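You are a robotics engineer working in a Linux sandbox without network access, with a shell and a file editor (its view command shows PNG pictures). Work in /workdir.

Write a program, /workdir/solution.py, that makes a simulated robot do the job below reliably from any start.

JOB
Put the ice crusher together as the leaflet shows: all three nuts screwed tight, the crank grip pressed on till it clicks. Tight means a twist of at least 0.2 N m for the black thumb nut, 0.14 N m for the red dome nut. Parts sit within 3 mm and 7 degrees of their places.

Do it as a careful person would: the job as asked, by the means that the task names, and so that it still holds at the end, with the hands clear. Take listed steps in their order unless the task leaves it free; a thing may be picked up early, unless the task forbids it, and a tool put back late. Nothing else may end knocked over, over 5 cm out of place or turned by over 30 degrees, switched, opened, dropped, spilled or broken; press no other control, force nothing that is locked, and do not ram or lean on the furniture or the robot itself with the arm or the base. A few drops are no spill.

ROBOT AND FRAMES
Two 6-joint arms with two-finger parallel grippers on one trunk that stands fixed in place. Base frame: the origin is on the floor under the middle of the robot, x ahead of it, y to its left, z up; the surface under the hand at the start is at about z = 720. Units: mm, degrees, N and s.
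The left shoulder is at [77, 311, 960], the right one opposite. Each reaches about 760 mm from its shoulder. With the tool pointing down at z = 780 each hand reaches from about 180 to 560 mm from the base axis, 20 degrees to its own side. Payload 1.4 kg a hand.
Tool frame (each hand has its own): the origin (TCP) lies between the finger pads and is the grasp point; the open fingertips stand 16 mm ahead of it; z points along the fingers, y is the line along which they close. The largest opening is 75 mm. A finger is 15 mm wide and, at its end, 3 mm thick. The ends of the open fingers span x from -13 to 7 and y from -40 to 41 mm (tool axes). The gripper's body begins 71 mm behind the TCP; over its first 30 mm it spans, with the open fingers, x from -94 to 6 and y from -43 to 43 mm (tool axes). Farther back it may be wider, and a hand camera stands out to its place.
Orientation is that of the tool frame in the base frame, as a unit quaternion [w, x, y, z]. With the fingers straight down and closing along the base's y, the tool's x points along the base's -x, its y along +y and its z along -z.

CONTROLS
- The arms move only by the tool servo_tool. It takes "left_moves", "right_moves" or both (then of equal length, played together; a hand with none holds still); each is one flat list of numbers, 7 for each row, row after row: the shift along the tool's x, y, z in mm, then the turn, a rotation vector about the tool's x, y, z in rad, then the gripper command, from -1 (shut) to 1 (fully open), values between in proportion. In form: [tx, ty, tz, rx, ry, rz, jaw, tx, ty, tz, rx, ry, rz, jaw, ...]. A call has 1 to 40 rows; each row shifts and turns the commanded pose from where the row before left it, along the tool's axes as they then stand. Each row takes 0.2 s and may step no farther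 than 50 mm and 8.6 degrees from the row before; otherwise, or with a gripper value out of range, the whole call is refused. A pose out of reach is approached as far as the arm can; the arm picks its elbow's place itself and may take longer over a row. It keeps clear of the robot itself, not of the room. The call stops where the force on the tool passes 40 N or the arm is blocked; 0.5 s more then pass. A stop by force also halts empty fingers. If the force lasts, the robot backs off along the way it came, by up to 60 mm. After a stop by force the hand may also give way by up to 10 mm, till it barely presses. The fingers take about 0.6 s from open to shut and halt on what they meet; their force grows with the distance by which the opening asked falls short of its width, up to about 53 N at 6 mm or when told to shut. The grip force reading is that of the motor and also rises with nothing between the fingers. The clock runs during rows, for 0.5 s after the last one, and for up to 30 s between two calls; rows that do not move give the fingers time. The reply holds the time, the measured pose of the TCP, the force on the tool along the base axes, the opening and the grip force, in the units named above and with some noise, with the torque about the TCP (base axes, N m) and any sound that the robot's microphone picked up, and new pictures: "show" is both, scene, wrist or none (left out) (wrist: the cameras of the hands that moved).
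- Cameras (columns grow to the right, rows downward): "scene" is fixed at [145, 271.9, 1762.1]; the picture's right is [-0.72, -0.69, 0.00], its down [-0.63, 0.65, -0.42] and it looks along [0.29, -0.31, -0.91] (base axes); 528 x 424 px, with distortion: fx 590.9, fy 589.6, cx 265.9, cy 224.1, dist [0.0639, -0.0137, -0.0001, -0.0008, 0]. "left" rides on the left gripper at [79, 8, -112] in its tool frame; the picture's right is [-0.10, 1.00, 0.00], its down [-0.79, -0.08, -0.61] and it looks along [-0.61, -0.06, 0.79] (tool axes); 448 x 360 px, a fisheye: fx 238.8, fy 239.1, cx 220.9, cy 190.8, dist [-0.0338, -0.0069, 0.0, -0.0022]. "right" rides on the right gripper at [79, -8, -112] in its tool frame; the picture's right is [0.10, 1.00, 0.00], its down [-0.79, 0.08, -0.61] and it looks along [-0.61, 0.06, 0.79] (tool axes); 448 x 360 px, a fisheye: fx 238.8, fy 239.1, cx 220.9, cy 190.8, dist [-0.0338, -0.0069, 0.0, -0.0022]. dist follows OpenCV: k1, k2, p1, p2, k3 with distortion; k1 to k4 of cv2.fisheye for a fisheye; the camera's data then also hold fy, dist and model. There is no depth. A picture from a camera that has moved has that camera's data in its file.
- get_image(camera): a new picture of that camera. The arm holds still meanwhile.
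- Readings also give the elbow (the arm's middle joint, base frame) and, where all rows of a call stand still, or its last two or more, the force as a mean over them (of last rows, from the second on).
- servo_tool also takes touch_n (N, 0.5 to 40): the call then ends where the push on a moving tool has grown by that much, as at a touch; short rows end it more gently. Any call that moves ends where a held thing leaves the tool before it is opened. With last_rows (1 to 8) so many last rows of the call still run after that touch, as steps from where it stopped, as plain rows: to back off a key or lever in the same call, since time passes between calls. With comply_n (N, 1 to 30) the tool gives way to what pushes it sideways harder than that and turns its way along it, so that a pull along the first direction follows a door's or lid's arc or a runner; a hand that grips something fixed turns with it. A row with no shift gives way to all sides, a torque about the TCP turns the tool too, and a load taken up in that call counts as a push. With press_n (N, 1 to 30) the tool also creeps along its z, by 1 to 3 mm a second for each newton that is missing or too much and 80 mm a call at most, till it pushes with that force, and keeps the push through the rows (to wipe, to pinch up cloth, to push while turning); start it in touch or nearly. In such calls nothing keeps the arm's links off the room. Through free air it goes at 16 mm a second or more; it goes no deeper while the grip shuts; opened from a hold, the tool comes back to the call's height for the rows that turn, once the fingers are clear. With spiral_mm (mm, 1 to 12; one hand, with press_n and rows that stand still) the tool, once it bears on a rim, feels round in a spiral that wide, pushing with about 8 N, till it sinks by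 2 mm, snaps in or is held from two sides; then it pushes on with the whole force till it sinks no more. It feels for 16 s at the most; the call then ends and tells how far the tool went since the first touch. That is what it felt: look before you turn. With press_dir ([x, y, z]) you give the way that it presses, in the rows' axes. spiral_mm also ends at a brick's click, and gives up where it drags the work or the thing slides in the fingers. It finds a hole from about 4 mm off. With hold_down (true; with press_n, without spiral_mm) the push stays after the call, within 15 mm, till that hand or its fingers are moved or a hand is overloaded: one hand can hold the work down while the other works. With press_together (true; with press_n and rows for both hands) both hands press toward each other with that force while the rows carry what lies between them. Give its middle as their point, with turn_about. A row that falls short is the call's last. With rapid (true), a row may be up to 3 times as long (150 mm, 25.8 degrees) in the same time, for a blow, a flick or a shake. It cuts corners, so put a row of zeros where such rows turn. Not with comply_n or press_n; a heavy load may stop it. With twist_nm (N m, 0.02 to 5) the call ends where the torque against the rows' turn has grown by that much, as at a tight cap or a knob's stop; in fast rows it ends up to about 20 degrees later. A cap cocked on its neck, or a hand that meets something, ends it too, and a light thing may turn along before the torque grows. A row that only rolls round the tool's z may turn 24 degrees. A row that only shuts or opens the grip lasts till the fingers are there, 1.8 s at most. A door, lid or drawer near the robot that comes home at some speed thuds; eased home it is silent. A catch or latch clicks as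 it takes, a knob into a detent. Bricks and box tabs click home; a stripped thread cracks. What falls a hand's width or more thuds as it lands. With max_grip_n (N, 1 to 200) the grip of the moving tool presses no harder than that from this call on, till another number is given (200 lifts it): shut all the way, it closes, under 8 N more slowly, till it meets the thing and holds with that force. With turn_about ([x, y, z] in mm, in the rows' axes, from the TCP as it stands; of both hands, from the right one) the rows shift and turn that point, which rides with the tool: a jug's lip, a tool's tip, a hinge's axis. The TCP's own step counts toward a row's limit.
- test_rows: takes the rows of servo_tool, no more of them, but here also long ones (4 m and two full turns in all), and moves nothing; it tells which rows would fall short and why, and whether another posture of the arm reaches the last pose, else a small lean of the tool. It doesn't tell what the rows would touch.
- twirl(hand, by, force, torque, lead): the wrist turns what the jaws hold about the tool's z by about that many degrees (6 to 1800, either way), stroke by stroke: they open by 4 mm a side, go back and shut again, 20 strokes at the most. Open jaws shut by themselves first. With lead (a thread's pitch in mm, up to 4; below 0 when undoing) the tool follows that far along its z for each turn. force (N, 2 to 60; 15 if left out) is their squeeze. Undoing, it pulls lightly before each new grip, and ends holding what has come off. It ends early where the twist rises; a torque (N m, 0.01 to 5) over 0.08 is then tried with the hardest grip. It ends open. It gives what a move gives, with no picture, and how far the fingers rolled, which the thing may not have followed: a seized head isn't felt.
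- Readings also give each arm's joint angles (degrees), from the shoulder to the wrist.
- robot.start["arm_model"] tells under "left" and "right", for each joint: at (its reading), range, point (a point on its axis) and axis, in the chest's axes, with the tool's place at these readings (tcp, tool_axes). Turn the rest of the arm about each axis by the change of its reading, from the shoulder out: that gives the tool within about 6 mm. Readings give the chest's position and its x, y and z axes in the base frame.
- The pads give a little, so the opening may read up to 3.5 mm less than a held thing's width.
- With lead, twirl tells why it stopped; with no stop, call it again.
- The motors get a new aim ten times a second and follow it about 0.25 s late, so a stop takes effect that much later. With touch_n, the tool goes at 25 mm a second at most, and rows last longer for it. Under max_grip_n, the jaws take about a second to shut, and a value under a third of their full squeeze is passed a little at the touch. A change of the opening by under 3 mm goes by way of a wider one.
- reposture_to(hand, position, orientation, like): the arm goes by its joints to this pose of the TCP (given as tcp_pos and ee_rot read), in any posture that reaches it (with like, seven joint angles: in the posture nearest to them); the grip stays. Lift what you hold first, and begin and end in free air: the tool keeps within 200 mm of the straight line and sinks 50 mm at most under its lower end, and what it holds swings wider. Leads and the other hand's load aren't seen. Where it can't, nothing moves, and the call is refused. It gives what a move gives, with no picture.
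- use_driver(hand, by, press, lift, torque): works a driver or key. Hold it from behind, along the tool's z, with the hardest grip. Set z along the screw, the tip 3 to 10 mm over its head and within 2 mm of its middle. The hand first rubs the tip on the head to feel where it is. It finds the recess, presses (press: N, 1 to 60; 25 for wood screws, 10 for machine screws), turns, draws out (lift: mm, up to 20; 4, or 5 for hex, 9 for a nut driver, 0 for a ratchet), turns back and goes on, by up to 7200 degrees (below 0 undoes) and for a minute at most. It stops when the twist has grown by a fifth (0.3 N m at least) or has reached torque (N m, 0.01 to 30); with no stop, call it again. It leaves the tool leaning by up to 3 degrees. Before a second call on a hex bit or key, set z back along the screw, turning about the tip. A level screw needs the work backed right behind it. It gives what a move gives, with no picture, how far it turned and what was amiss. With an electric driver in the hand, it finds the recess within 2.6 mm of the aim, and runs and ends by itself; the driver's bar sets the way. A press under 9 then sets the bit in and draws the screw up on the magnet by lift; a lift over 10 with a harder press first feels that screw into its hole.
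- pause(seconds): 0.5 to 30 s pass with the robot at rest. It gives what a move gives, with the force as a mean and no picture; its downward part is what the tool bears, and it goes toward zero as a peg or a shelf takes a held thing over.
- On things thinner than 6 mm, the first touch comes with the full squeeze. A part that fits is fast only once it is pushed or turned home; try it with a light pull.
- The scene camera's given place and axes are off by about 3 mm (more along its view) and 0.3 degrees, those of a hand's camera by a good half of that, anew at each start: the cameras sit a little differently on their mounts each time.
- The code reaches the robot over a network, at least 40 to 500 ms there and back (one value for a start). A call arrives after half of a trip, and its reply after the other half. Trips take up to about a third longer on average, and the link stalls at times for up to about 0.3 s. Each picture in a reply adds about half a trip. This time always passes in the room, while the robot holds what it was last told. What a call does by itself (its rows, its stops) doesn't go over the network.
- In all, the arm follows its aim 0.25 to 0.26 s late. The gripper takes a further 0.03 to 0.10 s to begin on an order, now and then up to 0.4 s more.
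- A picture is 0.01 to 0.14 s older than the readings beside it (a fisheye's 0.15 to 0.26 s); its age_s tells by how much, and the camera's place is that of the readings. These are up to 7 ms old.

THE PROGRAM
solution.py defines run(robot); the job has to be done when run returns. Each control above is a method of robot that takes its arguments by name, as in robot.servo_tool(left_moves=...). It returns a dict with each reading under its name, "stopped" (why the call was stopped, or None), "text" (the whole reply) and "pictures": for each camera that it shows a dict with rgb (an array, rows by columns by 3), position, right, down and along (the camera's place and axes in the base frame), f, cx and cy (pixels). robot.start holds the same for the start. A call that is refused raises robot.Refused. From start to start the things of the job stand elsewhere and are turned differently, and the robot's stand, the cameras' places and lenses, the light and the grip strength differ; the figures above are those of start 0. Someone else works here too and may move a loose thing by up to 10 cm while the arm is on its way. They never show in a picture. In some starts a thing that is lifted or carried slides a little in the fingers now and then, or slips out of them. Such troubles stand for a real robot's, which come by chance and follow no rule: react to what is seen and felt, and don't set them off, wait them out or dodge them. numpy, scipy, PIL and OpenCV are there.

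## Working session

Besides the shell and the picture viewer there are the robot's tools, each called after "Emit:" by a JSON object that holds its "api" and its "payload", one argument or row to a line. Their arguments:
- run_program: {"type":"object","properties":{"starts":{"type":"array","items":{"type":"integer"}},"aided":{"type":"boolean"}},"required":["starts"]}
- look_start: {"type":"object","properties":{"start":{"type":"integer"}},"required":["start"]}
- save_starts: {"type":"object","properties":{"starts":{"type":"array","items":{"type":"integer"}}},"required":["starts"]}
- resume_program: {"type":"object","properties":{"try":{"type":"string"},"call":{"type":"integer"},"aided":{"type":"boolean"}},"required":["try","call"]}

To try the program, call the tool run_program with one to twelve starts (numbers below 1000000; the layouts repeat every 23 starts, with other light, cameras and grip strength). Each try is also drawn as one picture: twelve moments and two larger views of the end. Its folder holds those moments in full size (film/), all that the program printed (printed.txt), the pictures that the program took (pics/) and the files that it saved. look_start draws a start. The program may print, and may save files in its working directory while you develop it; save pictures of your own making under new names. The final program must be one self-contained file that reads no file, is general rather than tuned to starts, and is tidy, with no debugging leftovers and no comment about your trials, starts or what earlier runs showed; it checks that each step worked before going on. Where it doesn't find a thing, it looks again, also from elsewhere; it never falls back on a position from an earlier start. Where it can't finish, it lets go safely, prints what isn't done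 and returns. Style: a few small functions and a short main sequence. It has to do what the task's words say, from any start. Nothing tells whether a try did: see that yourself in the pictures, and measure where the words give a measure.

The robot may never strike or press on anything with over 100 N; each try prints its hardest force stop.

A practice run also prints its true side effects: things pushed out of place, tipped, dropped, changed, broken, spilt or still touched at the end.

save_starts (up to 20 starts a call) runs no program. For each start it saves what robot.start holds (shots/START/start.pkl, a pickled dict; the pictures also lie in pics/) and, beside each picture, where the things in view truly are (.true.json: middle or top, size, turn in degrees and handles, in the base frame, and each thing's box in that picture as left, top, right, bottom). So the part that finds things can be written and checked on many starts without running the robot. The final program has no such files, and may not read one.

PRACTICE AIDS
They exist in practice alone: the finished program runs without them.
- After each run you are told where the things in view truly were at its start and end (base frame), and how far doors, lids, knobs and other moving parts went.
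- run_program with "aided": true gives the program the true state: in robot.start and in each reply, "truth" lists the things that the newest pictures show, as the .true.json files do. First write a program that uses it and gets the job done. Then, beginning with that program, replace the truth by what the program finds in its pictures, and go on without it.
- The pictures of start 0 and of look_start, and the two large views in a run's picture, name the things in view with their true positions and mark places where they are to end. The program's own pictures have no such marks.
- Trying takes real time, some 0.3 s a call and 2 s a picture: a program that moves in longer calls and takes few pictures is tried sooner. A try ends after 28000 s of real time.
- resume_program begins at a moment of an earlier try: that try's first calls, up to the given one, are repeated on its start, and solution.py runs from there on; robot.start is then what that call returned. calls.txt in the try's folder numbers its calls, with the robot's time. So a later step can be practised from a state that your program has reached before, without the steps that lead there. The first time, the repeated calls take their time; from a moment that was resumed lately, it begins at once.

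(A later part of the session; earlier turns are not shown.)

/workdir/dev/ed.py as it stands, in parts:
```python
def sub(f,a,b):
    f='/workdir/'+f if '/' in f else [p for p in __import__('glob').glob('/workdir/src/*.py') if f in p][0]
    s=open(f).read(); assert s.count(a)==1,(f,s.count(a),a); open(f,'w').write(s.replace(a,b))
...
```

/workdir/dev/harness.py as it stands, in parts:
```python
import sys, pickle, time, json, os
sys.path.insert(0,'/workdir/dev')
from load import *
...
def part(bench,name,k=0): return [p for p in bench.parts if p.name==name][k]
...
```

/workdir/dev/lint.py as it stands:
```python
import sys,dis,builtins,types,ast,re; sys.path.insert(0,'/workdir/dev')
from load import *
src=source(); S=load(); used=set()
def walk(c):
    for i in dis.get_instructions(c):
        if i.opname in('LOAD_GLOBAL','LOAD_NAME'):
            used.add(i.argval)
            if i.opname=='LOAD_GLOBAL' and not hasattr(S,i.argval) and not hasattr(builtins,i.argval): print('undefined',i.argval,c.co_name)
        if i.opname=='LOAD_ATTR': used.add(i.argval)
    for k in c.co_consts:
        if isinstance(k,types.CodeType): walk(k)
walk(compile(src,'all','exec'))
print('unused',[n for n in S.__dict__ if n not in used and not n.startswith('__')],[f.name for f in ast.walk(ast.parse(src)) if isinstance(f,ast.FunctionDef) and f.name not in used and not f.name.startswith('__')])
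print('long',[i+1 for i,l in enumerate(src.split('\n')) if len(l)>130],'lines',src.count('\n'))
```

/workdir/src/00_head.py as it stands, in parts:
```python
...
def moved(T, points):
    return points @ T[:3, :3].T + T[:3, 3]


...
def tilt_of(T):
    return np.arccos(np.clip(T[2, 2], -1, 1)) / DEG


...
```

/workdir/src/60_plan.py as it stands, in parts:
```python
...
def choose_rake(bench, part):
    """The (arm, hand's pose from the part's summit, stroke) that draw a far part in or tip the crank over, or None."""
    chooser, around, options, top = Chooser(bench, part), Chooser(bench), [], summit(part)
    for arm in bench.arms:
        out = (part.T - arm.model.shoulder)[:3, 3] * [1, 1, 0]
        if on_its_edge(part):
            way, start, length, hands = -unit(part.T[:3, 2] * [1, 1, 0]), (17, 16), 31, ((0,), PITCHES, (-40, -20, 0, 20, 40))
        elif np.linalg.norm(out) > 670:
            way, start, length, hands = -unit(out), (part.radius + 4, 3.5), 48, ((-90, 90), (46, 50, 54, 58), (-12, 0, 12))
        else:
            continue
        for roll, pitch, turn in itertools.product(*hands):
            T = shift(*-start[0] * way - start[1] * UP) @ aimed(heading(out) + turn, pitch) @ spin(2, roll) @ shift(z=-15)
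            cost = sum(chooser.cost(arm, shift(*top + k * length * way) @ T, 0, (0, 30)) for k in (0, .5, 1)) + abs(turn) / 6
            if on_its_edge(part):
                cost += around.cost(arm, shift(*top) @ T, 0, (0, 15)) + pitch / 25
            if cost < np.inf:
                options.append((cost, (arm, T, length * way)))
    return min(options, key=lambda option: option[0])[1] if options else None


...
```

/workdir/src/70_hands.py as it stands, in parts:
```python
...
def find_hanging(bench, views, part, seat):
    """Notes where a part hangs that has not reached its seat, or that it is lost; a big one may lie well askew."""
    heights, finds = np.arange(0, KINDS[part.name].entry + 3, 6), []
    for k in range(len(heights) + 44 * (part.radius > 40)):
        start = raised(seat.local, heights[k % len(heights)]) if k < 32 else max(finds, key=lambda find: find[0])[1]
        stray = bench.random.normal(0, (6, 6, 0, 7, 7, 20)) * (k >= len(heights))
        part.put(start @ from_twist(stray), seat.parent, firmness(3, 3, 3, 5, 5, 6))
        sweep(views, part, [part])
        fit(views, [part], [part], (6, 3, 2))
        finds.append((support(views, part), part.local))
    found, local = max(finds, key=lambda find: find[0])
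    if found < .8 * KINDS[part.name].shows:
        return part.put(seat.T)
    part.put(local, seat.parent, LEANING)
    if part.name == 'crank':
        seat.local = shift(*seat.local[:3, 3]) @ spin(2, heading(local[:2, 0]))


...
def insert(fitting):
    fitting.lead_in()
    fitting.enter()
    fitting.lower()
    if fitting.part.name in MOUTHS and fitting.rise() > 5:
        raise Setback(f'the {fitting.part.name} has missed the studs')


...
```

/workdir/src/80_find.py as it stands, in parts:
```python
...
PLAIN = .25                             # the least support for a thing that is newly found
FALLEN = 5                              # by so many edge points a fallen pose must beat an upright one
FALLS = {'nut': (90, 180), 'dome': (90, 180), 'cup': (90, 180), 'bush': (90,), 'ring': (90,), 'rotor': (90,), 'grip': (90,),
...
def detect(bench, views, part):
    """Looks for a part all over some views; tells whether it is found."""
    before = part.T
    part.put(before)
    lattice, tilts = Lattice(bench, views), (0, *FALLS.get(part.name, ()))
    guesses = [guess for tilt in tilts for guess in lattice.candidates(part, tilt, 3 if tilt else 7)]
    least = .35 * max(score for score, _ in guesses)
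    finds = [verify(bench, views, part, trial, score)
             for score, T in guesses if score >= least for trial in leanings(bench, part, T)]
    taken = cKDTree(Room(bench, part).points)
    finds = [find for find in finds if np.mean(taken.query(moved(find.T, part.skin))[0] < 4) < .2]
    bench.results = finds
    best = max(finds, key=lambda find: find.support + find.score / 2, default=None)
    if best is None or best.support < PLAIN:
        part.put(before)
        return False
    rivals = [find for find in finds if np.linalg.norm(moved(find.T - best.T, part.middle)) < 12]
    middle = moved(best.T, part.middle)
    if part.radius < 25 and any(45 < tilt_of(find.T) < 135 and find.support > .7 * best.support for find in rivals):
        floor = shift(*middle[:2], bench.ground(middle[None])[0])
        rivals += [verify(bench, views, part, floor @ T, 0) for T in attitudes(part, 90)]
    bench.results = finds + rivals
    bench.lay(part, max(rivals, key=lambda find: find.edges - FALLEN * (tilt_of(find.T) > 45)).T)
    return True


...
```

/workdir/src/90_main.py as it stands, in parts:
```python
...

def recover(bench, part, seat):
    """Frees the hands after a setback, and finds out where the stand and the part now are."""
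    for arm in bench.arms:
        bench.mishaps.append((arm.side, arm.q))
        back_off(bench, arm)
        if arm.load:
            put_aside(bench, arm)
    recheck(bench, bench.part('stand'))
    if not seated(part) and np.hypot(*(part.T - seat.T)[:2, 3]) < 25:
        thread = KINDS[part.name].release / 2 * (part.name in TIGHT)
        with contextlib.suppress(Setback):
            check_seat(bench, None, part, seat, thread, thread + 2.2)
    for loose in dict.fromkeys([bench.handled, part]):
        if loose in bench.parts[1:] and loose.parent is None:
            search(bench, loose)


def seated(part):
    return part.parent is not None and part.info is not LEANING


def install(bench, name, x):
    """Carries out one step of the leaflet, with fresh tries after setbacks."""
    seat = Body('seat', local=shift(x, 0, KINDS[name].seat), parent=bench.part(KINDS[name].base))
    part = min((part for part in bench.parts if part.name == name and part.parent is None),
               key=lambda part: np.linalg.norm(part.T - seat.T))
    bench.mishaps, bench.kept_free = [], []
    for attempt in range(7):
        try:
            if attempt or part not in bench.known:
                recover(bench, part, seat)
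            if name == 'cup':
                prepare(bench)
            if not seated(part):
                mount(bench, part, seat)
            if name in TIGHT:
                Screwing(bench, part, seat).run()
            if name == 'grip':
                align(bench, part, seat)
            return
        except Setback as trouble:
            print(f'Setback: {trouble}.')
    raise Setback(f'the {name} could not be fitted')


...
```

```bash
cd /workdir && cat src/20_parts.py src/40_arm.py && cat dev/tr.py dev/t_drop.py dev/load.py
```

```text
# ---------------------------------------------------------------- the parts, each with its foot at the origin

TABLE, BOARD = 720, 729                 # heights
STUD, PIN = 78.2, 62.4                  # from the shaft to a stud and to the crank's pin
SIDES = (-1, 1)


def hole(radius, top, at=(0, 0)):
    return tube('hole', 0, radius, top - 1, top + .05, at)


def bore(radius, top=1):
    """A hole that shows from below too."""
    return tube('hole', 0, radius, -.05, top + .05)


def wings(look, low, high):
    return [solid for s in SIDES for solid in (box(look, (32 * s, 91.3 * s), (-12, 12), (low, high)),
                                               hole(3.3, high, (s * STUD, 0)))]


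def post(x):
    return [tube('steel', 0, 9, 13, 111.7, (x, 0)), tube('steel', 0, 2.8, 111.7, 133, (x, 0)),
            tube('thread', 0, 2.8, 133, 146.5, (x, 0))]


SHAPES = {
    'board': [box('mat', (-298, 298), (-147.5, 147.5), (0, 9))],
    'stand': [box('red', (-99.3, 99.3), (-59.3, 59.3), (0, 14.5)), tube('black', 27, 29.5, 14.5, 21.6),
              *post(-STUD), *post(STUD)],
    'cup': [Lathe('steel', [(0, 0), (25, 0), (28.9, 68.3), (25.7, 68.3), (22, 3), (0, 3)]), hole(22, 3)],
    'housing': [tube('red', 29.8, 34.1, 0, 33.8), tube('red', 0, 10, 0, 6), box('red', (-31, 31), (-4, 4), (0, 5.5)),
                tube('steel', 0, 4, 6, 116), tube('thread', 0, 3, 116, 125.5), *wings('red', 22, 33.8)],
    'bush': [tube('brass', 0, 10, 0, 11.7), bore(4, 11.7)],
    'ring': [tube('steel', 23.3, 29.4, 0, 39)],
    'rotor': [Lathe('dull', [(0, 0), (16, 0), (16, 20), (9.5, 27), (9.6, 86), (0, 86)]), tube('steel', 0, 9.6, 86, 87.5),
              tube('steel', 0, 7.3, 87.5, 97.7), bore(4.1, 97.7)],
    'hopper': [Lathe('white', [(30.3, 0), (34, 0), (34, 11.2), (42.7, 35.4), (42.7, 49.5), (39, 49.5), (39, 35.4),
                               (30.3, 11.2), (30.3, 0)]), *wings('white', 0, 11.2)],
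    'lid': [Lathe('blue', [(0, 0), (38, 0), (38, 4.7), (44, 4.7), (44, 8.6), (16.8, 8.6), (16.8, 23.7), (0, 23.7)]),
            hole(10.3, 23.7)],
    'crank': [tube('steel', 0, 12.4, 0, 9.8), prism('hole', 6, 13.2, (8.8, 9.85), phase=30),
              box('steel', (10, 70.8), (-6.5, 6.5), (0, 9)), tube('steel', 0, 2.6, 9, 21, (PIN, 0))],
    'nut': [tube('black', 0, 7.4, 0, 4), tube('black', 0, 12.5, 4, 14.6), bore(3.1, 14.6)],
    'dome': [Lathe('red', [(0, 0), (12.2, 0), (12.2, 14.8), (8.1, 18.3), (0, 20)]), bore(3.1)],
    'grip': [Lathe('black', [(0, 0), (7.4, 0), (7.4, 11), (11.1, 19.3), (11.1, 31), (6, 33.3), (0, 33.8)])],
}

# weight; the pinch's width, its distance from the axis and heights for the fingertips; the part beneath and the seat's
# height on it; heights over that seat at which the part first touches, clears all and is let go; and the share of its
# edges that must show when it is seated.
Kind = collections.namedtuple('Kind', 'weight width aside tips base seat entry clear release shows')
KINDS = {
    'stand': Kind(0, 18, 0, (45, 70), None, 0, 0, 0, 0, 0),
    'cup': Kind(1.3, 57, 0, (48,), 'stand', 16, 5.6, 8, 0, .33),
    'housing': Kind(2.9, 8, 0, (62, 78), 'stand', 90, 34.5, 35, 0, .24),
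    'bush': Kind(.3, 20, 0, (1.5,), 'housing', 6, 120, 120, 52, .15),
    'ring': Kind(2.7, 59, 0, (26,), 'housing', 3.5, 30.5, 122, 12, .25),
    'rotor': Kind(2.6, 19, 0, (42, 58), 'housing', 18, 108, 108, 0, .17),
    'hopper': Kind(.8, 4, 41, (38,), 'stand', 124, 22.5, 92, 0, .42),
    'nut': Kind(.2, 25, 0, (2.5,), 'stand', 135.5, 11.3, 12, 6, .28),
    'lid': Kind(.5, 33.5, 0, (11,), 'rotor', 60, 22.8, 48, 0, .27),
    'crank': Kind(.6, 22.5, 0, (1,), 'rotor', 88, 9.7, 20, 0, .24),
    'dome': Kind(.2, 24.4, 0, (2.5,), 'housing', 116.5, 9.3, 10, 6.3, .22),
    'grip': Kind(.1, 22, 0, (16,), 'crank', 10.5, 11.3, 12, 0, .3),
}

WINGED = ('board', 'stand', 'housing', 'hopper', 'crank')           # the others are round

# The leaflet's order, with each seat's place along the part beneath.
STEPS = (('cup', 0), ('housing', 0), ('bush', 0), ('ring', 0), ('rotor', 0), ('hopper', 0), ('nut', -STUD), ('nut', STUD),
         ('lid', 0), ('crank', 0), ('dome', 0), ('grip', PIN))


def finger(s):
    """The three convex pieces of a finger whose pad lies at y = 0."""
    tip = [(6.8, 0, 13.7), (6.8, 2.3, 13.7), (.4, 0, 15.8), (.4, 2.3, 15.8), (-8, 0, 12)]
    waist = [(-28.7, .4, -14), (-28.7, 2.4, -14), (6.8, 0, -12.8), (6.8, 7.2, -12.8)]
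    knee = [(-44, 1.8, -31), (-44, 6, -31), (-44, 1.8, -70), (-44, 24.3, -70), (-44, 20, -51.6)]
    front = [(8.7, 21, -51.6), (8.7, 24.3, -70), (8.7, 2, -70)]
    heel = [(-94, 2, -57), (-94, 2, -70), (-94, 20, -70), (-94, 20, -60)]
    return [Hull('hand', np.array(c) * [1, s, 1]) for c in (tip + waist, waist + knee + front, knee + heel)]


def hand_body(s):
    """Palm, motors and camera of the left (1) or right (-1) hand."""
    camera = [(x, 8 * s + y, z) for y in (-12, 12) for x, z in ((70, -119), (88, -105), (102, -123), (84, -138))]
    return [box('hand', (-96, 8), (-46, 46), (-86, -63)), prism('hand', 8, 64, (-170, -86), (-44, 0)),
            box('hand', (-14, 85), (8 * s - 5, 8 * s + 5), (-138, -124)), Hull('hand', camera)]


# ---------------------------------------------------------------- the arms

LOWEST, HIGHEST = np.array([-130, -80, 28, -82, -80, -110.]), np.array([130, 112, 168, 83, 80, 110.])
JERK = np.array([.25, .3, .45, .3, .3, .3])          # the least that a stuck joint moves when it breaks loose
STIFF = np.array([1.4, 1.4, 1.4, .175, .175, .175])  # N m for each degree by which a joint trails its command
FOREARM, ELBOW_BEND = np.hypot(60, 245), np.arctan2(60, 245)


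def forward(q):
    """The tool's pose in the shoulder's frame."""
    return (spin(2, q[0]) @ shift(20) @ spin(1, q[1]) @ shift(z=264) @ spin(1, q[2]) @ shift(-60, 0, 245)
            @ spin(1, q[3]) @ shift(z=74) @ spin(0, -q[4]) @ spin(2, q[5]) @ shift(44, 0, 166.35))


def backward(T):
    """The joint angles for a pose in the shoulder's frame; the elbow is straight if it is too far."""
    wrist = moved(T, np.array([-44, 0, -166.35]))
    M = spin(2, -heading(wrist)) @ T
    lean = np.arctan2(M[0, 2], M[2, 2]) % (2 * np.pi)
    r, z = np.hypot(*wrist[:2]) - 20 - 74 * np.sin(lean), wrist[2] - 74 * np.cos(lean)
    bend = np.arccos(np.clip((r * r + z * z - 264 ** 2 - FOREARM ** 2) / (2 * 264 * FOREARM), -1, 1))
    upper = np.arctan2(r, z) - np.arctan2(FOREARM * np.sin(bend), 264 + FOREARM * np.cos(bend))
    return np.array([heading(wrist) * DEG, upper, bend + ELBOW_BEND, lean - upper - bend - ELBOW_BEND,
                     np.arcsin(np.clip(M[1, 2], -1, 1)), np.arctan2(M[1, 0], M[1, 1])]) / DEG


def leeway(q):
    """How far the joints are from their limits."""
    return min((q - LOWEST).min(), (HIGHEST - q).min())


def levers(q):
    """How the tool's position changes with each joint (mm a degree)."""
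    return (np.array([forward(q + d)[:3, 3] for d in .1 * np.eye(6)]) - forward(q)[:3, 3]).T / .1


def strain(q):
    """How far each joint's command must lead for the hand to lift with 1 N."""
    return levers(q)[2] / (1000 * DEG) / STIFF


def aimed(yaw, pitch):
    """A tool that points down, with its fingers swung ahead by the pitch, toward the heading yaw."""
    return spin(2, yaw) @ spin(1, 180 - pitch)


class Kinematics:
    """Links an arm's readings to its true pose, and learns their errors from the pictures (a Kalman filter).

    The errors: offsets of the joints, of the shoulder and of the tool, and a rest that fades as the arm moves on.
    """
    REST = np.array([1.5, 1.5, 1.5, .3, .3, .3])

    def __init__(self, sign):
        self.shoulder, self.error = shift(60, 300 * sign, 960), np.zeros(24)
        self.last = np.array([0, 35, 90, 45, 0, 0.])
        self.spread = np.diag(np.r_[1, 1, 1, 3, 2.5, 1.5, [12] * 3, [.7] * 3, [1.5] * 3, [.5] * 3, self.REST] ** 2)
        self.learn(self.last, self.shoulder @ forward(self.last), firmness(7, 7, 7, 99, 99, 99))

    def pose_at(self, q, error=None):
        e = self.error if error is None else error
        return self.shoulder @ from_twist(e[6:12]) @ forward(q + e[:6]) @ from_twist(e[12:18] + e[18:])

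    def joints_for(self, T):
        return backward(self.ends[0] @ T @ self.ends[1]) - self.error[:6]

    def slopes(self, q):
        back = inv(self.pose_at(q))
        return np.array([to_twist(back @ self.pose_at(q, self.error + d)) for d in .01 * np.eye(24)]).T / .01

    def expect(self, q):
        """The true pose to expect at these joints, and how firmly."""
        keep = np.r_[np.ones(18), np.full(6, np.exp(-np.linalg.norm(q - self.last) / 30 - .1))]
        self.error, self.last = self.error * keep, q
        self.spread = self.spread * np.outer(keep, keep) + np.diag((1 - keep ** 2) * np.tile(self.REST, 4) ** 2)
        J = self.slopes(q)
        return self.pose_at(q), np.linalg.inv(J @ self.spread @ J.T)

    def learn(self, q, T, gained):
        """Takes in the best guess of the true pose at these joints, and the information that a picture added."""
        J = self.slopes(q)
        cross = self.spread @ J.T
        for _ in range(2):
            self.error = self.error + cross @ np.linalg.solve(J @ cross, to_twist(inv(self.pose_at(q)) @ T))
        self.spread = self.spread - cross @ np.linalg.solve(np.eye(6) + gained @ J @ cross, gained) @ cross.T
        self.ends = inv(self.shoulder @ from_twist(self.error[6:12])), inv(from_twist(self.error[12:18] + self.error[18:]))


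class Arm:
    """One arm with its gripper and camera; its moves make up for the joints' friction."""

    def __init__(self, robot, side):
        self.robot, self.side, self.sign = robot, side, 1 if side == 'left' else -1
        self.model, self.jaw, self.load, self.pinch, self.clicked = Kinematics(self.sign), 1, None, None, False
        self.hand, self.hulls = Body('hand'), hand_body(self.sign)
        self.palm = Body('palm', [box('hand', (-94, 8), (-70, 70), (-100, -63))], parent=self.hand, gap=30)
        self.fingers = [Body('finger', finger(s), parent=self.hand, gap=30) for s in SIDES]
        self.friction, self.sag = np.array([.3, 1.15, .78, .75, .63, .45]), np.zeros(6)
        self.read(robot.start)
        mount = inv(self.model.shoulder @ forward(self.q)) @ camera_pose(robot.start['pictures'][side])
        self.camera = Body('camera', local=mount, parent=self.hand, info=firmness(2.5, 2.5, 2.5, .01, .01, .01))
        self.command = self.q

    def read(self, reply):
        """Takes in a reply's readings; the tool's position makes the rounded joint angles finer."""
        j, mirror = reply[self.side + '_joint angles'], -self.sign
        q = np.array([mirror * j[0], j[1], j[3], j[4], mirror * (90 - j[5]), mirror * j[6]])
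        J, gap = levers(q), reply[self.side + '_tcp_pos'] - (self.model.shoulder @ forward(q))[:3, 3]
        self.q = q + J.T @ np.linalg.solve(J @ J.T + 8 * np.eye(3), gap)
        self.reply, self.width, self.twist = reply, reply[self.side + '_width'], reply[self.side + '_moment'][2]
        self.clicked |= any(sound in reply['text'].partition('heard')[2] for sound in ('snap', 'click'))
        self.hand.put(self.model.pose_at(self.q))
        for s, body in zip(SIDES, self.fingers):
            body.local = shift(y=s * self.width / 2)

    def rows(self, commands):
        """The rows that take the commanded pose through these joint angles."""
        rows, here = [], forward(self.command)
        for there in map(forward, commands):
            step = to_twist(inv(here) @ there)
            count = int(max(np.linalg.norm(step[:3]) / 49, np.linalg.norm(step[3:]) / 8.5)) + 1
            for k in range(count):
                back = from_twist(step * -k / count)[:3, :3]
                rows.append([*back @ step[:3] / count, *step[3:] * DEG / count, self.jaw])
            here = there
        return np.array(rows)

    def send(self, commands, **options):
        """Plays joint commands; tells whether they ran to their end."""
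        rows = self.rows(commands)
        for k in range(0, len(rows), 40):
            self.read(self.robot.servo_tool(**{self.side + '_moves': rows[k:k + 40].ravel().tolist()}, **options))
            if self.reply['stopped'] or 'out of reach' in self.reply['text']:
                self.command = self.q
                if self.load and 'left the tool' in self.reply['text']:
                    raise Setback(f'the {self.load.name} has slipped out')
                return False
        self.command = commands[-1]
        return True

    def neutral(self, q):
        """The command that holds the joints at q with friction to spare on both sides."""
        return q + self.sag + (KINDS[self.load.name].weight * strain(q) if self.load else 0)

    def follow(self, path, rest=2, free=True, **options):
        """Moves through joint angles, one row each, with the command ahead of each joint by its friction."""
        commands, way, at, start = [], np.zeros(6), self.q, self.q
        for q in path:
            moves = abs(q - at) > .08
            way, at = np.where(moves, np.sign(q - at), way), np.where(moves, q, at)
            commands.append(self.neutral(at) + way * self.friction)
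        done = self.send(commands + commands[-1:] * rest, **options)
        if done and free:
            short = np.clip(at - self.q, -.8, .8) * (way != 0)
            short = np.where(abs(self.q - start) > .15, short, way * np.maximum(abs(short) - JERK, 0))
            self.sag = np.clip(.95 * self.sag + .25 * short, -.7, .7)
            self.friction = np.clip(self.friction + .2 * way * short, .15, 1.8)
        return done

    def line(self, T, pace):
        """Joint angles along the straight way to a pose, so many mm a row."""
        here = self.hand.T
        step = to_twist(inv(here) @ T)
        count = int(max(np.linalg.norm(step[:3]) / pace, np.linalg.norm(step[3:]) / 7)) + 1
        return [self.model.joints_for(here @ from_twist(step * k / count)) for k in range(1, count + 1)]

    def go(self, T, pace=12, within=np.inf, **options):
        """Moves straight to a pose, and corrects till the tool is within so many mm of it."""
        done = self.follow(self.line(T, pace), **options)
        for _ in range(3):
            if done and np.linalg.norm((inv(T) @ self.hand.T)[:3, 3]) > within:
                goal = self.model.joints_for(T)
                done = self.follow([np.where(abs(goal - self.q) > .6 * JERK, goal, self.q)])
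        return done

    def slopes(self, points):
        """How points of the hand move with each joint (mm a degree)."""
        own, here = moved(inv(self.hand.T), points), self.model.pose_at(self.q)
        return np.stack([moved(self.model.pose_at(self.q + d) - here, own) for d in .1 * np.eye(6)], -1) / .1

    def nudge(self, points, by):
        """Shifts points of the hand sideways by the wrist alone, which spares them the jerks of the big joints."""
        joints, step = [3, 4, 5][:len(points) + 1], np.zeros(6)
        J = self.slopes(points)[:, :2].reshape(-1, 6)
        step[joints] = np.linalg.lstsq(J[:, joints], by[:, :2].ravel(), rcond=None)[0].clip(-3, 3)
        step *= abs(step) > .11
        run_up = -.5 * np.sign(step) * (abs(step) < JERK)
        self.follow(self.q + np.vstack([run_up] * 3 * int(run_up.any()) + [np.linspace(run_up, step, 5)[1:]]))

    def shoulder_step(self, up):
        return np.array([0, up / levers(self.q)[2, 1], 0, 0, 0, 0])

    def hoist(self, up):
        """Lifts the hand by the shoulder alone."""
        self.follow(self.q + np.linspace(0, 1, 4)[1:, None] * self.shoulder_step(up), free=False)

    def pushing(self, push):
        """The command with which the hand pushes straight down on what it touches."""
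        return self.neutral(self.q) - push * strain(self.q) + [0, self.friction[1] * (push > 0), 0, 0, 0, 0]

    def lean(self, drop, push):
        """Sinks by the shoulder alone by so many mm and then pushes down; friction holds the other joints."""
        start, slack = self.neutral(self.q), .7 * self.friction + [0, np.inf, 0, 0, 0, 0]
        goal = start + self.shoulder_step(-drop) + np.clip(self.pushing(push) - start, -slack, slack)
        self.send([*np.linspace(start, goal, 4)[1:], *[goal] * 4])

    def bear(self, push):
        goal = self.pushing(push)
        self.send([*np.linspace(self.command, goal, 5)[1:], goal, goal])

    def rub(self, start, end, sways):
        """Creeps from one command to another while the three joints of the wrist sway by these angles."""
        waves = np.sin(np.outer(np.arange(1, 13), [0, 0, 0, 2, 3, 2]) * np.pi / 12)
        self.send(np.linspace(start, end, 12) + waves * [0, 0, 0, *sways])

    def haul(self, poses):
        """Drags something heavy through poses that lie 2 mm apart; the command gains whatever the arm lags."""
        for _ in range(20):
            k = np.argmin([np.linalg.norm((T - self.hand.T)[:3, 3]) for T in poses])
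            if k >= len(poses) - 2 or np.linalg.norm(self.reply[self.side + '_contact_force']) > 30:
                break
            goal = self.command + self.model.joints_for(poses[min(k + 7, len(poses) - 1)]) - self.q
            self.send([*np.linspace(self.command, goal, 4)[1:], goal])
        self.send(np.linspace(self.command, self.neutral(self.q), 6)[1:])

    def anchor(self):
        """Gives the command afresh, since a stop or many rows leave it a little unknown."""
        command = self.neutral(self.q)
        T = self.model.shoulder @ forward(command)
        turn = np.roll(Rotation.from_matrix(T[:3, :3]).as_quat(), 1)
        with contextlib.suppress(self.robot.Refused):
            self.read(self.robot.reposture_to(hand=self.side, position=T[:3, 3].tolist(), orientation=turn.tolist()))
            self.command = command

    def set_jaw(self, width):
        """The fingers go to this opening during the next move."""
        self.jaw = float(np.clip(width / 37.5 - 1, -1, 1))

    def open_to(self, width, force=200):
        self.set_jaw(width)
        self.send([self.command], max_grip_n=force)
"""wraps the program's functions with terse logging"""
from harness import *
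import functools
def truth_for(b,p):
    for e in b.robot.log[::-1]:
        if e['call']=='get_image':
            c=moved(p.T,np.array([29.5*(p.name=='crank'),0,MID[p.name]])); ts=[t for t in e['rep'].get('truth') or [] if NAMES.get(t['name'])==p.name]
            if not ts: return None,None
            t=min(ts,key=lambda t:np.linalg.norm(t['centre']-c)); return t,c-t['centre']
def f1(v): return '['+' '.join('%.1f'%x for x in np.ravel(v))+']'
def wrap_(owner,name,before=None,after=None):
    f=getattr(owner,name)
    @functools.wraps(f)
    def g(*a,**k):
        if before: before(*a,**k)
        r=f(*a,**k)
        if after: after(r,*a,**k)
        return r
    setattr(owner,name,g)
def now(b): return 'c%d t%.0f'%(b.robot.n,max(a.reply['time_s'] for a in b.arms))
def after_look(v,b,arm,*subs):
    who=sys._getframe(2).f_code.co_name
    if who=='watch': who=sys._getframe(3).f_code.co_name+'<'+sys._getframe(4).f_code.co_name
    s='  look %s %s %s'%(now(b),who,arm.side[0])
    if subs:
        p=subs[-1]; t,e=truth_for(b,p); ray=unit(p.T[:3,3]-v.camera.T[:3,3])
        s+=' %s sup %.2f d%s'%(p.name,support([v],p),f1(to_twist(inv(p.belief)@p.local)))
        if t: s+=' err%s tilt %d/%.0f'%(f1(e),t['tilt'],tilt_of(p.T))+(' yaw %.0f'%wrap(heading(p.T[:2,0])-t['yaw'],180) if p.name in('housing','hopper','crank') else '')
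        if len(subs)>1: st=b.part('stand'); s+=' st %.2f'%support([v],*[x for x in b.parts if st in x.chain()]); t,e=truth_for(b,st); s+=f1(e[:2]) if t else ''
    print(s)
    b.robot.log[-1]['state']=dict(n=b.robot.n,who=who,cam=v.camera.T,hand=arm.hand.T,width=arm.width,side=arm.side,board=b.board.T,parts=[(p.name,p.T,bool(b.holder(p))) for p in b.known],sub=b.known.index(subs[-1]) if subs and subs[-1] in b.known else None)
wrap_(S.Bench,'look',None,after_look)
def after_send(r,arm,*a,**k):
    x=[l[:110] for l in extra(arm.reply) if 'mean force' not in l and 'stops so far' not in l and 'torque grew' not in l]
    if x: print('  !',sys._getframe(2).f_code.co_name,'c%d'%arm.robot.n,*x)
wrap_(S.Arm,'send',None,after_send)
wrap_(S,'take',lambda b,arm,p,G: print(' take',p.name,now(b),arm.side,'pitch %.0f'%(180-tilt_of(G)),'at',f1(p.T[:3,3]),'q',arm.model.joints_for(p.T@G).round()),lambda r,b,arm,p,G: print('  width',arm.width))
wrap_(S.Fitting,'approach',None,lambda r,f: print('  q',f.arm.q.round()))
def true_crank(arm,f):
    T={NAMES.get(t['name']):t for t in arm.reply.get('truth') or []}
    if f.part.name!='crank' or 'crank' not in T or 'rotor' not in T: return ''
    c,r=T['crank'],T['rotor']; return ' T z%d tilt %d ph %d rot %d'%(c['centre'][2],c['tilt'],wrap(c['yaw']-r['yaw'],60),r['yaw'])
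def after_hex(r,b,seat):
    t,e=truth_for(b,seat.parent); print('  hexagon',now(b),t and 'err %.0f'%wrap(heading(seat.parent.T[:2,0])-t['yaw'],60))
wrap_(S,'read_hexagon',None,after_hex)
def after_lean(tag):
    def g(r,arm,*a):
        f=sys._getframe(2).f_locals.get('self')
        if isinstance(f,S.Fitting):
            way=unit(unit((f.part.T-arm.camera.T)[:3,3]*[1,1,0])+spin(2,arm.q[0])[:3,0]); m=-f.misses()@np.array([way,np.cross(UP,way)]).T
            print('   %s c%d %s rise %.1f h %.1f'%(sys._getframe(2).f_code.co_name+tag,arm.robot.n,f1(m),f.rise()-f.entry,forward(arm.q)[2,3]-f.rim)+true_crank(arm,f))
    return g
wrap_(S.Arm,'lean',None,after_lean(''))
wrap_(S.Arm,'rub',None,after_lean(''))
wrap_(S.Fitting,'scan',None,lambda r,f,*a: print('   ->',r,a))
wrap_(S.Fitting,'swing',None,lambda r,f,L: print('   swing to %.0f'%heading(f.part.T[:2,0])+true_crank(f.arm,f)))
wrap_(S.Fitting,'lower',None,lambda r,f: print('   lowered %.1f'%f.rise()+true_crank(f.arm,f)))
def after_bear(r,arm,push):
    f=sys._getframe(2).f_locals.get('fitting')
    if f: print('   bear',push,f1(f.misses()),'F',arm.force if hasattr(arm,'force') else arm.reply[arm.side+'_contact_force'])
wrap_(S.Arm,'bear',None,after_bear)
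wrap_(S.Screwing,'reach',lambda s: print('  screw',s.arm.side,'pitch %.0f'%(180-tilt_of(s.pinch)),s.first,s.last))
wrap_(S.Screwing,'stroke',None,lambda r,s: print('   stroke',r,'M %.2f w %.1f'%(s.arm.twist,s.arm.width)))
def after_wring(r,s): print('   wring',r,now(s.bench),[e['rep'][s.arm.side+'_moment'][2] for e in s.bench.robot.log[-14:] if e['call']=='servo_tool'])
wrap_(S.Screwing,'wring',None,after_wring)
def before_install(b,name,x):
    k=list(STEPS).index((name,x)); print('==',k,name,now(b),'cpu %.0f'%time.process_time()); b.results=None; checkpoint(b,k); b.robot.save()
wrap_(S,'install',before_install)
def all_truth(b):
    out={}
    for e in b.robot.log:
        for t in e['rep'].get('truth') or []:
            if t['name'] in NAMES: out.setdefault(NAMES[t['name']],[]).append(t)
    return out
SC={}
def after_detect(r,b,views,p):
    if sys._getframe(2).f_code.co_name=='survey' and r: SC[p.name]=min(SC.get(p.name,9),max([f.support for f in b.results]+[0])); return
    print(' detect',p.name,r,now(b),f1(p.T[:3,3]),'tilt %.0f'%tilt_of(p.T),'best %.2f'%max([f.support for f in b.results]+[0]))
wrap_(S,'detect',None,after_detect)
def after_survey(r,b):
    T=all_truth(b); s=' survey '+now(b)
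    for p in b.parts:
        c=moved(p.T,np.array([29.5*(p.name=='crank'),0,MID[p.name]])); t=min(T.get(p.name,[])[::-1],key=lambda t:np.linalg.norm(t['centre']-c),default=None)
        s+=' %s %s'%(p.name,'LOST' if p not in b.known else '?' if not t else '%.0f'%np.linalg.norm(t['centre']-c)+(' (tilt %.0f/%.0f)'%(t['tilt'],tilt_of(p.T)))*bool(t['tilt']>3 or tilt_of(p.T)>3))
    print(s); print('  scores',' '.join('%s %.2f'%x for x in SC.items()))
wrap_(S,'survey',None,after_survey)
wrap_(S,'set_down',lambda b,arm,T: print(' set_down',arm.load.name,now(b),f1(T[:3,3]),'pitch %.0f'%(180-tilt_of(T))))
wrap_(S,'drag',lambda b,st,berth: print(' drag',now(b),f1(st.T[:2,3]),'%.0f'%heading(st.T[:2,0]),'to',f1(berth[:2,3]),'%.0f'%heading(berth[:2,0])))
def after_haul(r,arm,P): print('  hauled c%d left'%arm.robot.n,f1((P[-1]-arm.hand.T)[:3,3]),'of %.0f'%np.linalg.norm((P[-1]-P[0])[:3,3]),[(round(np.linalg.norm(e['rep'][arm.side+'_contact_force'])),*[t['tilt'] for t in e['rep'].get('truth') or [] if t['name']=='crusher stand']) for e in arm.robot.log[-9:] if e['call']=='servo_tool'])
wrap_(S.Arm,'haul',None,after_haul)
wrap_(S,'rake',lambda b,p: print(' rake',p.name,now(b),f1(p.T[:3,3])))
wrap_(S,'search',lambda b,p: print(' search',p.name,now(b)))
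def whole(robot,cap=4500,screw=True):
    robot=begin(robot); robot.cap=cap
    if not screw: noscrew()
    try: S.run(robot)
    except Capped: print('Stopped: CAP')
    except Exception:
        import traceback; traceback.print_exc(file=sys.stdout); raise
    finally: robot.save()
def noscrew():
    real=S.Screwing.run
    S.Screwing.run=lambda s: real(s) if s.nut.name=='dome' else print('  (no screwing)',s.arm.side,'pitch %.0f'%(180-tilt_of(s.pinch)),s.first,s.last)
def onward(robot,run,k,call,upto=12,cap=4500,screw=True):
    robot=begin(robot,call); b=restore(robot,run,k); robot.cap=cap
    for p in b.parts: p.reshape(SHAPES[p.name],4)
    if not screw: noscrew()
    try:
        for step in STEPS[k:upto]: S.install(b,*step)
        print('done')
    except Setback as e: print('Stopped',e)
    except Capped: print('Stopped: CAP'); return
    except Exception:
        import traceback; traceback.print_exc(file=sys.stdout); raise
    finally: robot.save()
    S.stand_clear(b); robot.save()
def after_shoot(v,b,arm): b.robot.log[-1]['shot']=dict(q=arm.q,hand=arm.hand.T,info=arm.hand.info,mount=arm.camera.local,width=arm.width,side=arm.side)
wrap_(S.Bench,'shoot',None,after_shoot)
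def port(old,robot):
    """a new Bench from an old checkpoint"""
    st=robot.start; robot.start=pickle.load(open('/workdir/shots/23/start.pkl','rb')); b=S.Bench(robot); robot.start=st; b.board.put(old.board.T,None,S.FLAT); m={}
    for a,o in zip(b.arms,old.arms): a.model=o.model; a.camera.local=o.camera.local; a.friction=o.friction; a.command=o.command; a.jaw=o.jaw; a.read(robot.start); m[o.hand]=a.hand
    for p in old.parts: m[p]=Body(p.name,SHAPES[p.name]); b.parts.append(m[p])
    for p in old.parts:
        if p.parent is None: m[p].put(p.T,None,S.FLAT)
        elif p.parent.name=='hand': m[p].put(p.local,m[p.parent],S.IN_HAND); b.holder(m[p]).load=m[p]
    for p in old.parts:
        if p.parent is not None and p.parent.name=='stand':
            k=S.KINDS[p.name]; base=b.part(k.base); L=inv(base.T)@b.part('stand').T@p.belief; m[p].put(shift(L[0,3]*(p.name=='nut'),0,k.seat)@spin(2,heading(L[:2,0])),base,S.SEATED)
    return b
from tr import *
def height(name): return 0 if name=='stand' else KINDS[name].seat+height(KINDS[name].base)
def tell_truth(b,name,tag):
    for e in b.robot.log[::-1]:
        ts=[t for t in e['rep'].get('truth') or [] if NAMES.get(t['name'])==name]
        if ts: print('TRUTH',tag,name,'c%d'%e['n'],[([int(x) for x in t['centre']],t['tilt']) for t in ts]); return
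def drop(b,name,rnd):
    p=b.part(name); st=b.part('stand'); print('== 0',name,now(b),'cpu %.0f'%time.process_time())
    seat=Body('seat',local=shift({'nut':STUD,'grip':PIN}.get(name,0),0,height(name)),parent=st)
    goals=[seat.T@spin(2,a) for a in ((0,180) if name in WINGED else TURNS)]; b.mishaps=[]; dropped=False
    for attempt in range(6):
        try:
            if attempt or p not in b.known: S.recover(b,p,seat)
            arm,goal=S.fetch(b,p,goals)
            if not dropped:
                dropped=True
                path=b.route(arm,arm.model.joints_for(raised(goal,KINDS[name].clear+22)@inv(p.local)),0); k=max(2,int(len(path)*rnd.uniform(.25,.6)))
                rows=arm.rows([arm.neutral(q) for q in path[:k+3]])[:40]; rows[-4:,6]=min((arm.width+10)/37.5-1,1); arm.jaw=rows[-1,6]
                arm.read(b.robot.servo_tool(**{arm.side+'_moves':rows.ravel().tolist()})); arm.command=arm.q; print('DROP from',f1(p.T[:3,3])); arm.anchor(); arm.open_to(0); tell_truth(b,name,'fell')
                raise Setback('dropped on purpose')
            tell_truth(b,name,'held'); S.put_aside(b,arm); print('RECOVERED',name); return
        except Setback as e: print('Setback:',e)
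    tell_truth(b,name,'end'); print('FAILED',name); S.stand_clear(b)
OTHERS=['housing','hopper','lid','rotor','cup','ring','bush','grip','dome']
def drops(robot,cap=1300):
    n=int(os.getcwd().split('start')[-1]); robot=begin(robot); robot.cap=cap; rnd=np.random.default_rng(n); i=[1,2,3,6,7,8,9,10,12,13,17,18].index(n)
    try:
        b=S.Bench(robot); S.survey(b)
        for name in [OTHERS[i%9],'crank',OTHERS[(i+3+i//9)%9],OTHERS[(i+6+2*(i//9))%9]]: drop(b,name,rnd); robot.save()
    except Capped: print('Stopped: CAP')
    except Exception:
        import traceback; traceback.print_exc(file=sys.stdout)
    finally: robot.save()
import glob, types, sys, pickle, numpy as np, os
os.environ.setdefault('OMP_NUM_THREADS', '1')
np.set_printoptions(precision=2, suppress=True, linewidth=200)
def source(upto='99'):
    return ''.join(open(f).read() for f in sorted(glob.glob('/workdir/src/*.py')) if os.path.basename(f)[:2] <= upto)
def load(upto='99'):
    S = types.ModuleType('S'); sys.modules['S'] = S
    for f in sorted(glob.glob('/workdir/src/*.py')):
        if os.path.basename(f)[:2] <= upto: exec(compile(open(f).read(), f, 'exec'), S.__dict__)
    return S
```

```bash
cd /workdir && ls -d runs/03[0-4]* | tr '\n' ' '; echo; for r in 031 032 033; do for d in runs/${r}_*; do echo "$d $(grep -c Setback $d/dev.txt) $(grep -E 'put together|Stopped' $d/dev.txt | cut -c1-80) $(grep '^==' $d/dev.txt | tail -1)"; done; done; grep -h "detect housing\|detect crank" runs/034_*/dev.txt | cut -c1-100 | head -50; cat dev/ed.py
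```

```text
runs/030_start12 runs/031_start0 runs/031_start1 runs/031_start14 runs/031_start15 runs/031_start16 runs/031_start17 runs/031_start19 runs/031_start22 runs/031_start3 runs/031_start4 runs/031_start5 runs/031_start8 runs/032_start11 runs/033_start10 runs/033_start11 runs/033_start13 runs/033_start18 runs/033_start19 runs/033_start2 runs/033_start20 runs/033_start21 runs/033_start23 runs/033_start3 runs/033_start6 runs/033_start7 runs/034_start1 runs/034_start10 runs/034_start12 runs/034_start13 runs/034_start17 runs/034_start18 runs/034_start2 runs/034_start3 runs/034_start6 runs/034_start7 runs/034_start8 runs/034_start9 
runs/031_start0 7 Stopped: the crank could not be fitted. Not done: crank, dome, grip. == 9 crank c371 t850 cpu 222
runs/031_start1 0 The ice crusher is put together. == 11 grip c583 t1210 cpu 219
runs/031_start14 1 Stopped: CAP == 11 grip c815 t1890 cpu 290
runs/031_start15 0 The ice crusher is put together. == 11 grip c698 t1413 cpu 267
runs/031_start16 2 The ice crusher is put together. == 11 grip c635 t1456 cpu 272
runs/031_start17 1 The ice crusher is put together. == 11 grip c518 t1111 cpu 213
runs/031_start19 7 Stopped: the cup could not be fitted. Not done: cup, housing, bush, ring, rotor, == 0 cup c44 t115 cpu 84
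runs/031_start22 0 The ice crusher is put together. == 11 grip c639 t1436 cpu 239
runs/031_start3 10 Stopped: the nut could not be fitted. Not done: nut, nut, lid, crank, dome, grip == 6 nut c295 t666 cpu 240
runs/031_start4 2 The ice crusher is put together. == 11 grip c773 t1881 cpu 319
runs/031_start5 1 The ice crusher is put together. == 11 grip c655 t1457 cpu 258
runs/031_start8 0 The ice crusher is put together. == 11 grip c540 t1166 cpu 244
runs/032_start11   
runs/033_start10 0 The ice crusher is put together. == 11 grip c965 t2492 cpu 163
runs/033_start11 7 Stopped: the cup could not be fitted. Not done: cup, housing, bush, ring, rotor, == 0 cup c46 t121 cpu 40
runs/033_start13 7 Stopped: the grip could not be fitted. Not done: grip. == 11 grip c973 t1971 cpu 160
runs/033_start18 0 The ice crusher is put together. == 11 grip c959 t2213 cpu 163
runs/033_start19 0 The ice crusher is put together. == 11 grip c1178 t2364 cpu 220
runs/033_start2 0 The ice crusher is put together. == 11 grip c861 t1860 cpu 153
runs/033_start20 9 Stopped: the crank could not be fitted. Not done: crank, dome, grip. == 9 crank c728 t1527 cpu 140
runs/033_start21 3 The ice crusher is put together. == 11 grip c1153 t2724 cpu 206
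runs/033_start23 11 Stopped: the lid could not be fitted. Not done: lid, crank, dome, grip. == 8 lid c697 t1704 cpu 184
runs/033_start3 1 The ice crusher is put together. == 11 grip c895 t1916 cpu 189
runs/033_start6 0 The ice crusher is put together. == 11 grip c845 t1892 cpu 171
runs/033_start7 2 The ice crusher is put together. == 11 grip c787 t1756 cpu 198
 detect housing True c77 t162 [482.2 166.4 736.2] tilt 12 best 0.57
 detect crank True c131 t324 [386.6 -18.6 729.0] tilt 0 best 0.89
 detect crank True c125 t251 [408.1 -56.4 729.0] tilt 0 best 0.83
 detect crank True c141 t289 [408.4 -56.2 729.0] tilt 0 best 0.87
 detect crank True c159 t336 [408.5 -55.8 729.0] tilt 0 best 0.87
 detect crank True c179 t394 [408.0 -55.9 729.0] tilt 0 best 0.84
 detect crank True c195 t439 [408.3 -55.8 729.0] tilt 0 best 0.87
 detect housing False c79 t172 [549.3 55.1 935.7] tilt 7 best 0.20
 detect housing False c101 t218 [549.3 55.1 935.7] tilt 7 best 0.18
 detect housing True c114 t258 [531.0 92.5 735.6] tilt 11 best 0.33
 detect crank False c162 t350 [500.1 -31.3 953.5] tilt 1 best 0.24
 detect crank False c184 t394 [500.1 -31.3 953.5] tilt 1 best 0.18
 detect crank False c197 t430 [500.1 -31.3 953.5] tilt 1 best 0.19
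 detect crank False c219 t484 [500.1 -31.3 953.5] tilt 1 best 0.19
 detect crank True c237 t525 [607.3 -65.1 750.2] tilt 179 best 0.29
 detect crank False c242 t545 [607.3 -65.1 750.2] tilt 179 best 0.19
 detect crank False c262 t586 [607.3 -65.1 750.2] tilt 179 best 0.16
 detect crank False c275 t622 [607.3 -65.1 750.2] tilt 179 best 0.18
 detect crank False c297 t674 [607.3 -65.1 750.2] tilt 179 best 0.17
 detect crank True c315 t716 [250.4 301.3 732.5] tilt 90 best 0.34
 detect crank True c318 t729 [471.4 189.4 741.4] tilt 90 best 0.30
 detect crank True c343 t782 [474.3 -298.0 748.7] tilt 179 best 0.31
 detect crank False c348 t800 [474.3 -298.0 748.7] tilt 179 best 0.24
 detect crank False c368 t839 [474.3 -298.0 748.7] tilt 179 best 0.15
 detect crank False c381 t881 [474.3 -298.0 748.7] tilt 179 best 0.20
 detect crank False c403 t936 [474.3 -298.0 748.7] tilt 179 best 0.21
 detect crank True c419 t967 [594.0 157.3 750.1] tilt 179 best 0.33
 detect crank False c424 t981 [594.0 157.3 750.1] tilt 179 best 0.25
 detect crank False c446 t1023 [594.0 157.3 750.1] tilt 179 best 0.22
 detect crank False c457 t1054 [594.0 157.3 750.1] tilt 179 best 0.22
 detect crank False c477 t1095 [594.0 157.3 750.1] tilt 179 best 0.23
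 detect crank True c135 t273 [361.1 -349.6 729.0] tilt 0 best 0.88
 detect crank True c163 t324 [378.8 -343.1 729.0] tilt 0 best 0.92
 detect crank True c177 t354 [378.9 -343.1 729.0] tilt 0 best 0.91
 detect crank True c191 t388 [378.7 -342.9 729.0] tilt 0 best 0.92
 detect crank True c205 t421 [378.9 -342.9 729.0] tilt 0 best 0.89
 detect housing True c307 t599 [659.9 -271.2 729.3] tilt 1 best 0.52
 detect housing True c333 t646 [649.8 -310.8 727.6] tilt 13 best 0.55
 detect crank True c130 t283 [512.8 128.9 729.0] tilt 0 best 0.83
 detect crank True c127 t249 [654.2 224.1 742.3] tilt 177 best 0.50
 detect crank True c130 t262 [360.4 -289.0 728.2] tilt 26 best 0.31
 detect crank True c153 t314 [655.4 157.7 741.4] tilt 180 best 0.30
 detect crank True c158 t331 [554.1 -97.0 753.3] tilt 177 best 0.27
 detect crank True c185 t394 [657.3 165.2 742.7] tilt 177 best 0.36
 detect crank True c188 t410 [657.9 163.3 740.2] tilt 177 best 0.33
 detect crank True c204 t446 [663.2 228.1 738.0] tilt 175 best 0.29
 detect crank True c207 t460 [663.2 228.2 736.8] tilt 174 best 0.32
 detect crank False c236 t512 [659.2 237.2 733.5] tilt 168 best 0.20
 detect crank True c258 t560 [364.8 59.7 747.6] tilt 178 best 0.30
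 detect crank True c261 t573 [362.2 60.5 748.6] tilt 179 best 0.28
def sub(f,a,b):
    f='/workdir/'+f if '/' in f else [p for p in __import__('glob').glob('/workdir/src/*.py') if f in p][0]
    s=open(f).read(); assert s.count(a)==1,(f,s.count(a),a); open(f,'w').write(s.replace(a,b))
def cut(f,a,b,new):
    f=[p for p in __import__('glob').glob('/workdir/src/*.py') if f in p][0]; s=open(f).read(); assert s.count(a)==1,(a,s.count(a)); i=s.index(a); j=s.index(b,i); open(f,'w').write(s[:i]+new+s[j:])grep: runs/032_start11/dev.txt: No such file or directory
grep: runs/032_start11/dev.txt: No such file or directory
grep: runs/032_start11/dev.txt: No such file or directory
```

```bash
cd /workdir && cp -r src tmp/src_034 && cat > tmp/e1.py <<'E'
import sys; sys.path.insert(0,'/workdir/dev')
from ed import *
sub('80_',"""    finds = [find for find in finds if np.mean(taken.query(moved(find.T, part.skin))[0] < 4) < .2]
""","""    finds = [find for find in finds if np.mean(taken.query(moved(find.T, part.skin))[0] < 4) < .2
             and (part.name != 'crank' or tilt_of(find.T) < 45 or find.support > STRIKING)]
""")
sub('80_',"""FALLEN = 5  ""","""STRIKING = .54                          # the same for a fallen crank, which many things resemble
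FALLEN = 5  """)
sub('70_',"if found < .8 * KINDS[part.name].shows:","if found < max(.8 * KINDS[part.name].shows, 1.4 * SURE):")
sub('60_',"(17, 16), 31,","(17, 14), 31,")
sub('90_',"""def recover(bench, part, seat):
    \"\"\"Frees the hands after a setback, and finds out where the stand and the part now are.\"\"\"
""","""def recover(bench, part, seat, afresh):
    \"\"\"Frees the hands after a setback, and finds out where the stand and the part now are.\"\"\"
""")
sub('90_',"""    if not seated(part) and np.hypot(*(part.T - seat.T)[:2, 3]) < 25:
""","""    if not seated(part) and afresh:
        part.put(part.T)
    elif not seated(part) and np.hypot(*(part.T - seat.T)[:2, 3]) < 25:
""")
sub('90_',"recover(bench, part, seat)\n            if name == 'cup'","recover(bench, part, seat, afresh=attempt % 4 == 3)\n            if name == 'cup'")
sub('90_',"for attempt in range(7):","for attempt in range(9):")
sub('dev/t_drop.py',"S.recover(b,p,seat)","S.recover(b,p,seat,attempt%4==3)")
E
python3 tmp/e1.py && python3 dev/lint.py; cat dev/sum.sh; cat dev/harness.py | head -60
```

```text
unused [] ['rated', 'free']
long [] lines 2161
#!/bin/bash
cd /workdir; for d in runs/$1_start*; do echo "### $d"; grep -E '^(==|Setback|Stopped|The ice| survey| drag|Traceback|[A-Za-z]*Error| search)' $d/dev.txt | sed -E 's/^== ([0-9]+) ([a-z]+) c([0-9]+) t([0-9]+) cpu ([0-9]+)/[\1 \2 c\3 t\4]/' | tr '\n' ' ' | cut -c1-${2:-2500}; echo; done
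import sys, pickle, time, json, os
sys.path.insert(0,'/workdir/dev')
from load import *
S=load(); globals().update({k:v for k,v in S.__dict__.items() if not k.startswith('__')})
class Capped(BaseException): pass
class Logged:
    def __init__(s,robot): s.r=robot; s.log=[]; s.start=robot.start; s.Refused=robot.Refused; s.n=0; s.cap=1e9
    def __getattr__(s,name):
        f=getattr(s.r,name)
        def g(**kw):
            t=time.time(); rep=f(**kw); s.n+=1; lean=dict(rep)
            if name=='get_image': lean['pictures']={c:{k:v for k,v in p.items() if k!='rgb'} for c,p in rep['pictures'].items()}; lean['text']=''
            s.log.append(dict(call=name,n=s.n,kw={k:v for k,v in kw.items() if 'moves' not in k},rep=lean,real=time.time()-t))
            if rep.get('time_s',0)>s.cap: raise Capped()
            return rep
        return g
    def save(s): pickle.dump(s.log,open('log.pkl','wb'))
def extra(rep):
    skip = ('tcp_pos', 'ee_rot', 'contact_force', 'moment', 'width', 'grip_force', 'joint angles', 'elbow', 'chest', 'joints allow', 'time_s', 'truth')
    return [l for l in rep['text'].split('\n') if not any(k in l.split(':')[0] for k in skip)]
import viz
NAMES={'crusher stand':'stand','steel catch cup':'cup','red mill housing':'housing','brass bush':'bush','toothed ring':'ring','toothed rotor':'rotor','white hopper':'hopper','blue hopper lid':'lid','crank arm':'crank','black thumb nut':'nut','red dome nut':'dome','black crank grip':'grip','crusher parts board':'board'}
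MID=dict(stand=73.5,cup=34,housing=63,bush=6,ring=19.5,rotor=49,hopper=25,lid=12,crank=11,nut=7.5,dome=10,grip=17,board=4.5)
def truth_of(n):
    out=[]
    for k in range(n%23,40,23):
        for c in ('scene','left','right'):
            for t in json.load(open(f'/workdir/shots/{k}/pics/000_{c}.true.json'))['things']:
                if t['name'] in NAMES and not any(o['name']==t['name'] and np.allclose(o['centre'],t['centre'],atol=3) for o in out): out.append(t)
    return out
def true_pose(t):
    g=NAMES[t['name']]; return shift(*t['centre'])@spin(2,t['yaw'])@shift(-29.5*(g=='crank'),0,-MID[g])
def from_truth(bench,n=0):
    for t in truth_of(n):
        g=NAMES[t['name']]; T=true_pose(t); T[2,3]=720 if abs(T[2,3]-720)<2 else 729 if abs(T[2,3]-729)<2 else T[2,3]
        if g=='crank' and n==0: T=pickle.load(open('/workdir/tmp/hands0.pkl','rb'))['crank']
        if g=='board': bench.board.put(T,None,FLAT)
        else: next(p for p in bench.parts if p.name==g and p.info is None).put(T,None,FLAT)
def part(bench,name,k=0): return [p for p in bench.parts if p.name==name][k]
def checkpoint(bench,name,**more):
    r=bench.robot
    for o in [bench]+bench.arms: o.robot=None
    pickle.dump((bench,more),open(f'ck_{name}.pkl','wb'))
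    for o in [bench]+bench.arms: o.robot=r
def restore(robot,run,name):
    bench,more=pickle.load(open(f'/workdir/runs/{run}/ck_{name}.pkl','rb'))
    for p in bench.parts:
        for k in ('SEATED','FLAT','LEANING','SWIVELS'):
            if p.info is not None and np.array_equal(p.info,getattr(S,k)): p.info=getattr(S,k)
    for o in [bench]+bench.arms: o.robot=robot
    bench.more=more
    return bench
def snap(view,name,bodies=None):
    os.makedirs('ov',exist_ok=True); cv2.imwrite(f'ov/{name}.png',viz.draw(S,view,bodies,2,text=name))
def begin(robot,n=0):
    import builtins; f=open('dev.txt','w',1); sys.stdout=f; r=Logged(robot); r.n=n; return r
def tell(a,tag):
    print('%-10s t %.1f'%(tag,a.reply['time_s']),'p',a.hand.T[:3,3].round(1),'lead',(a.command-a.q).round(1),'F',a.force,'w',a.width,a.reply[a.side+'_grip_force'],a.reply['stopped'] or '',*extra(a.reply))
def truth_rel(rep,*names):
    T=rep.get('truth') or []
```

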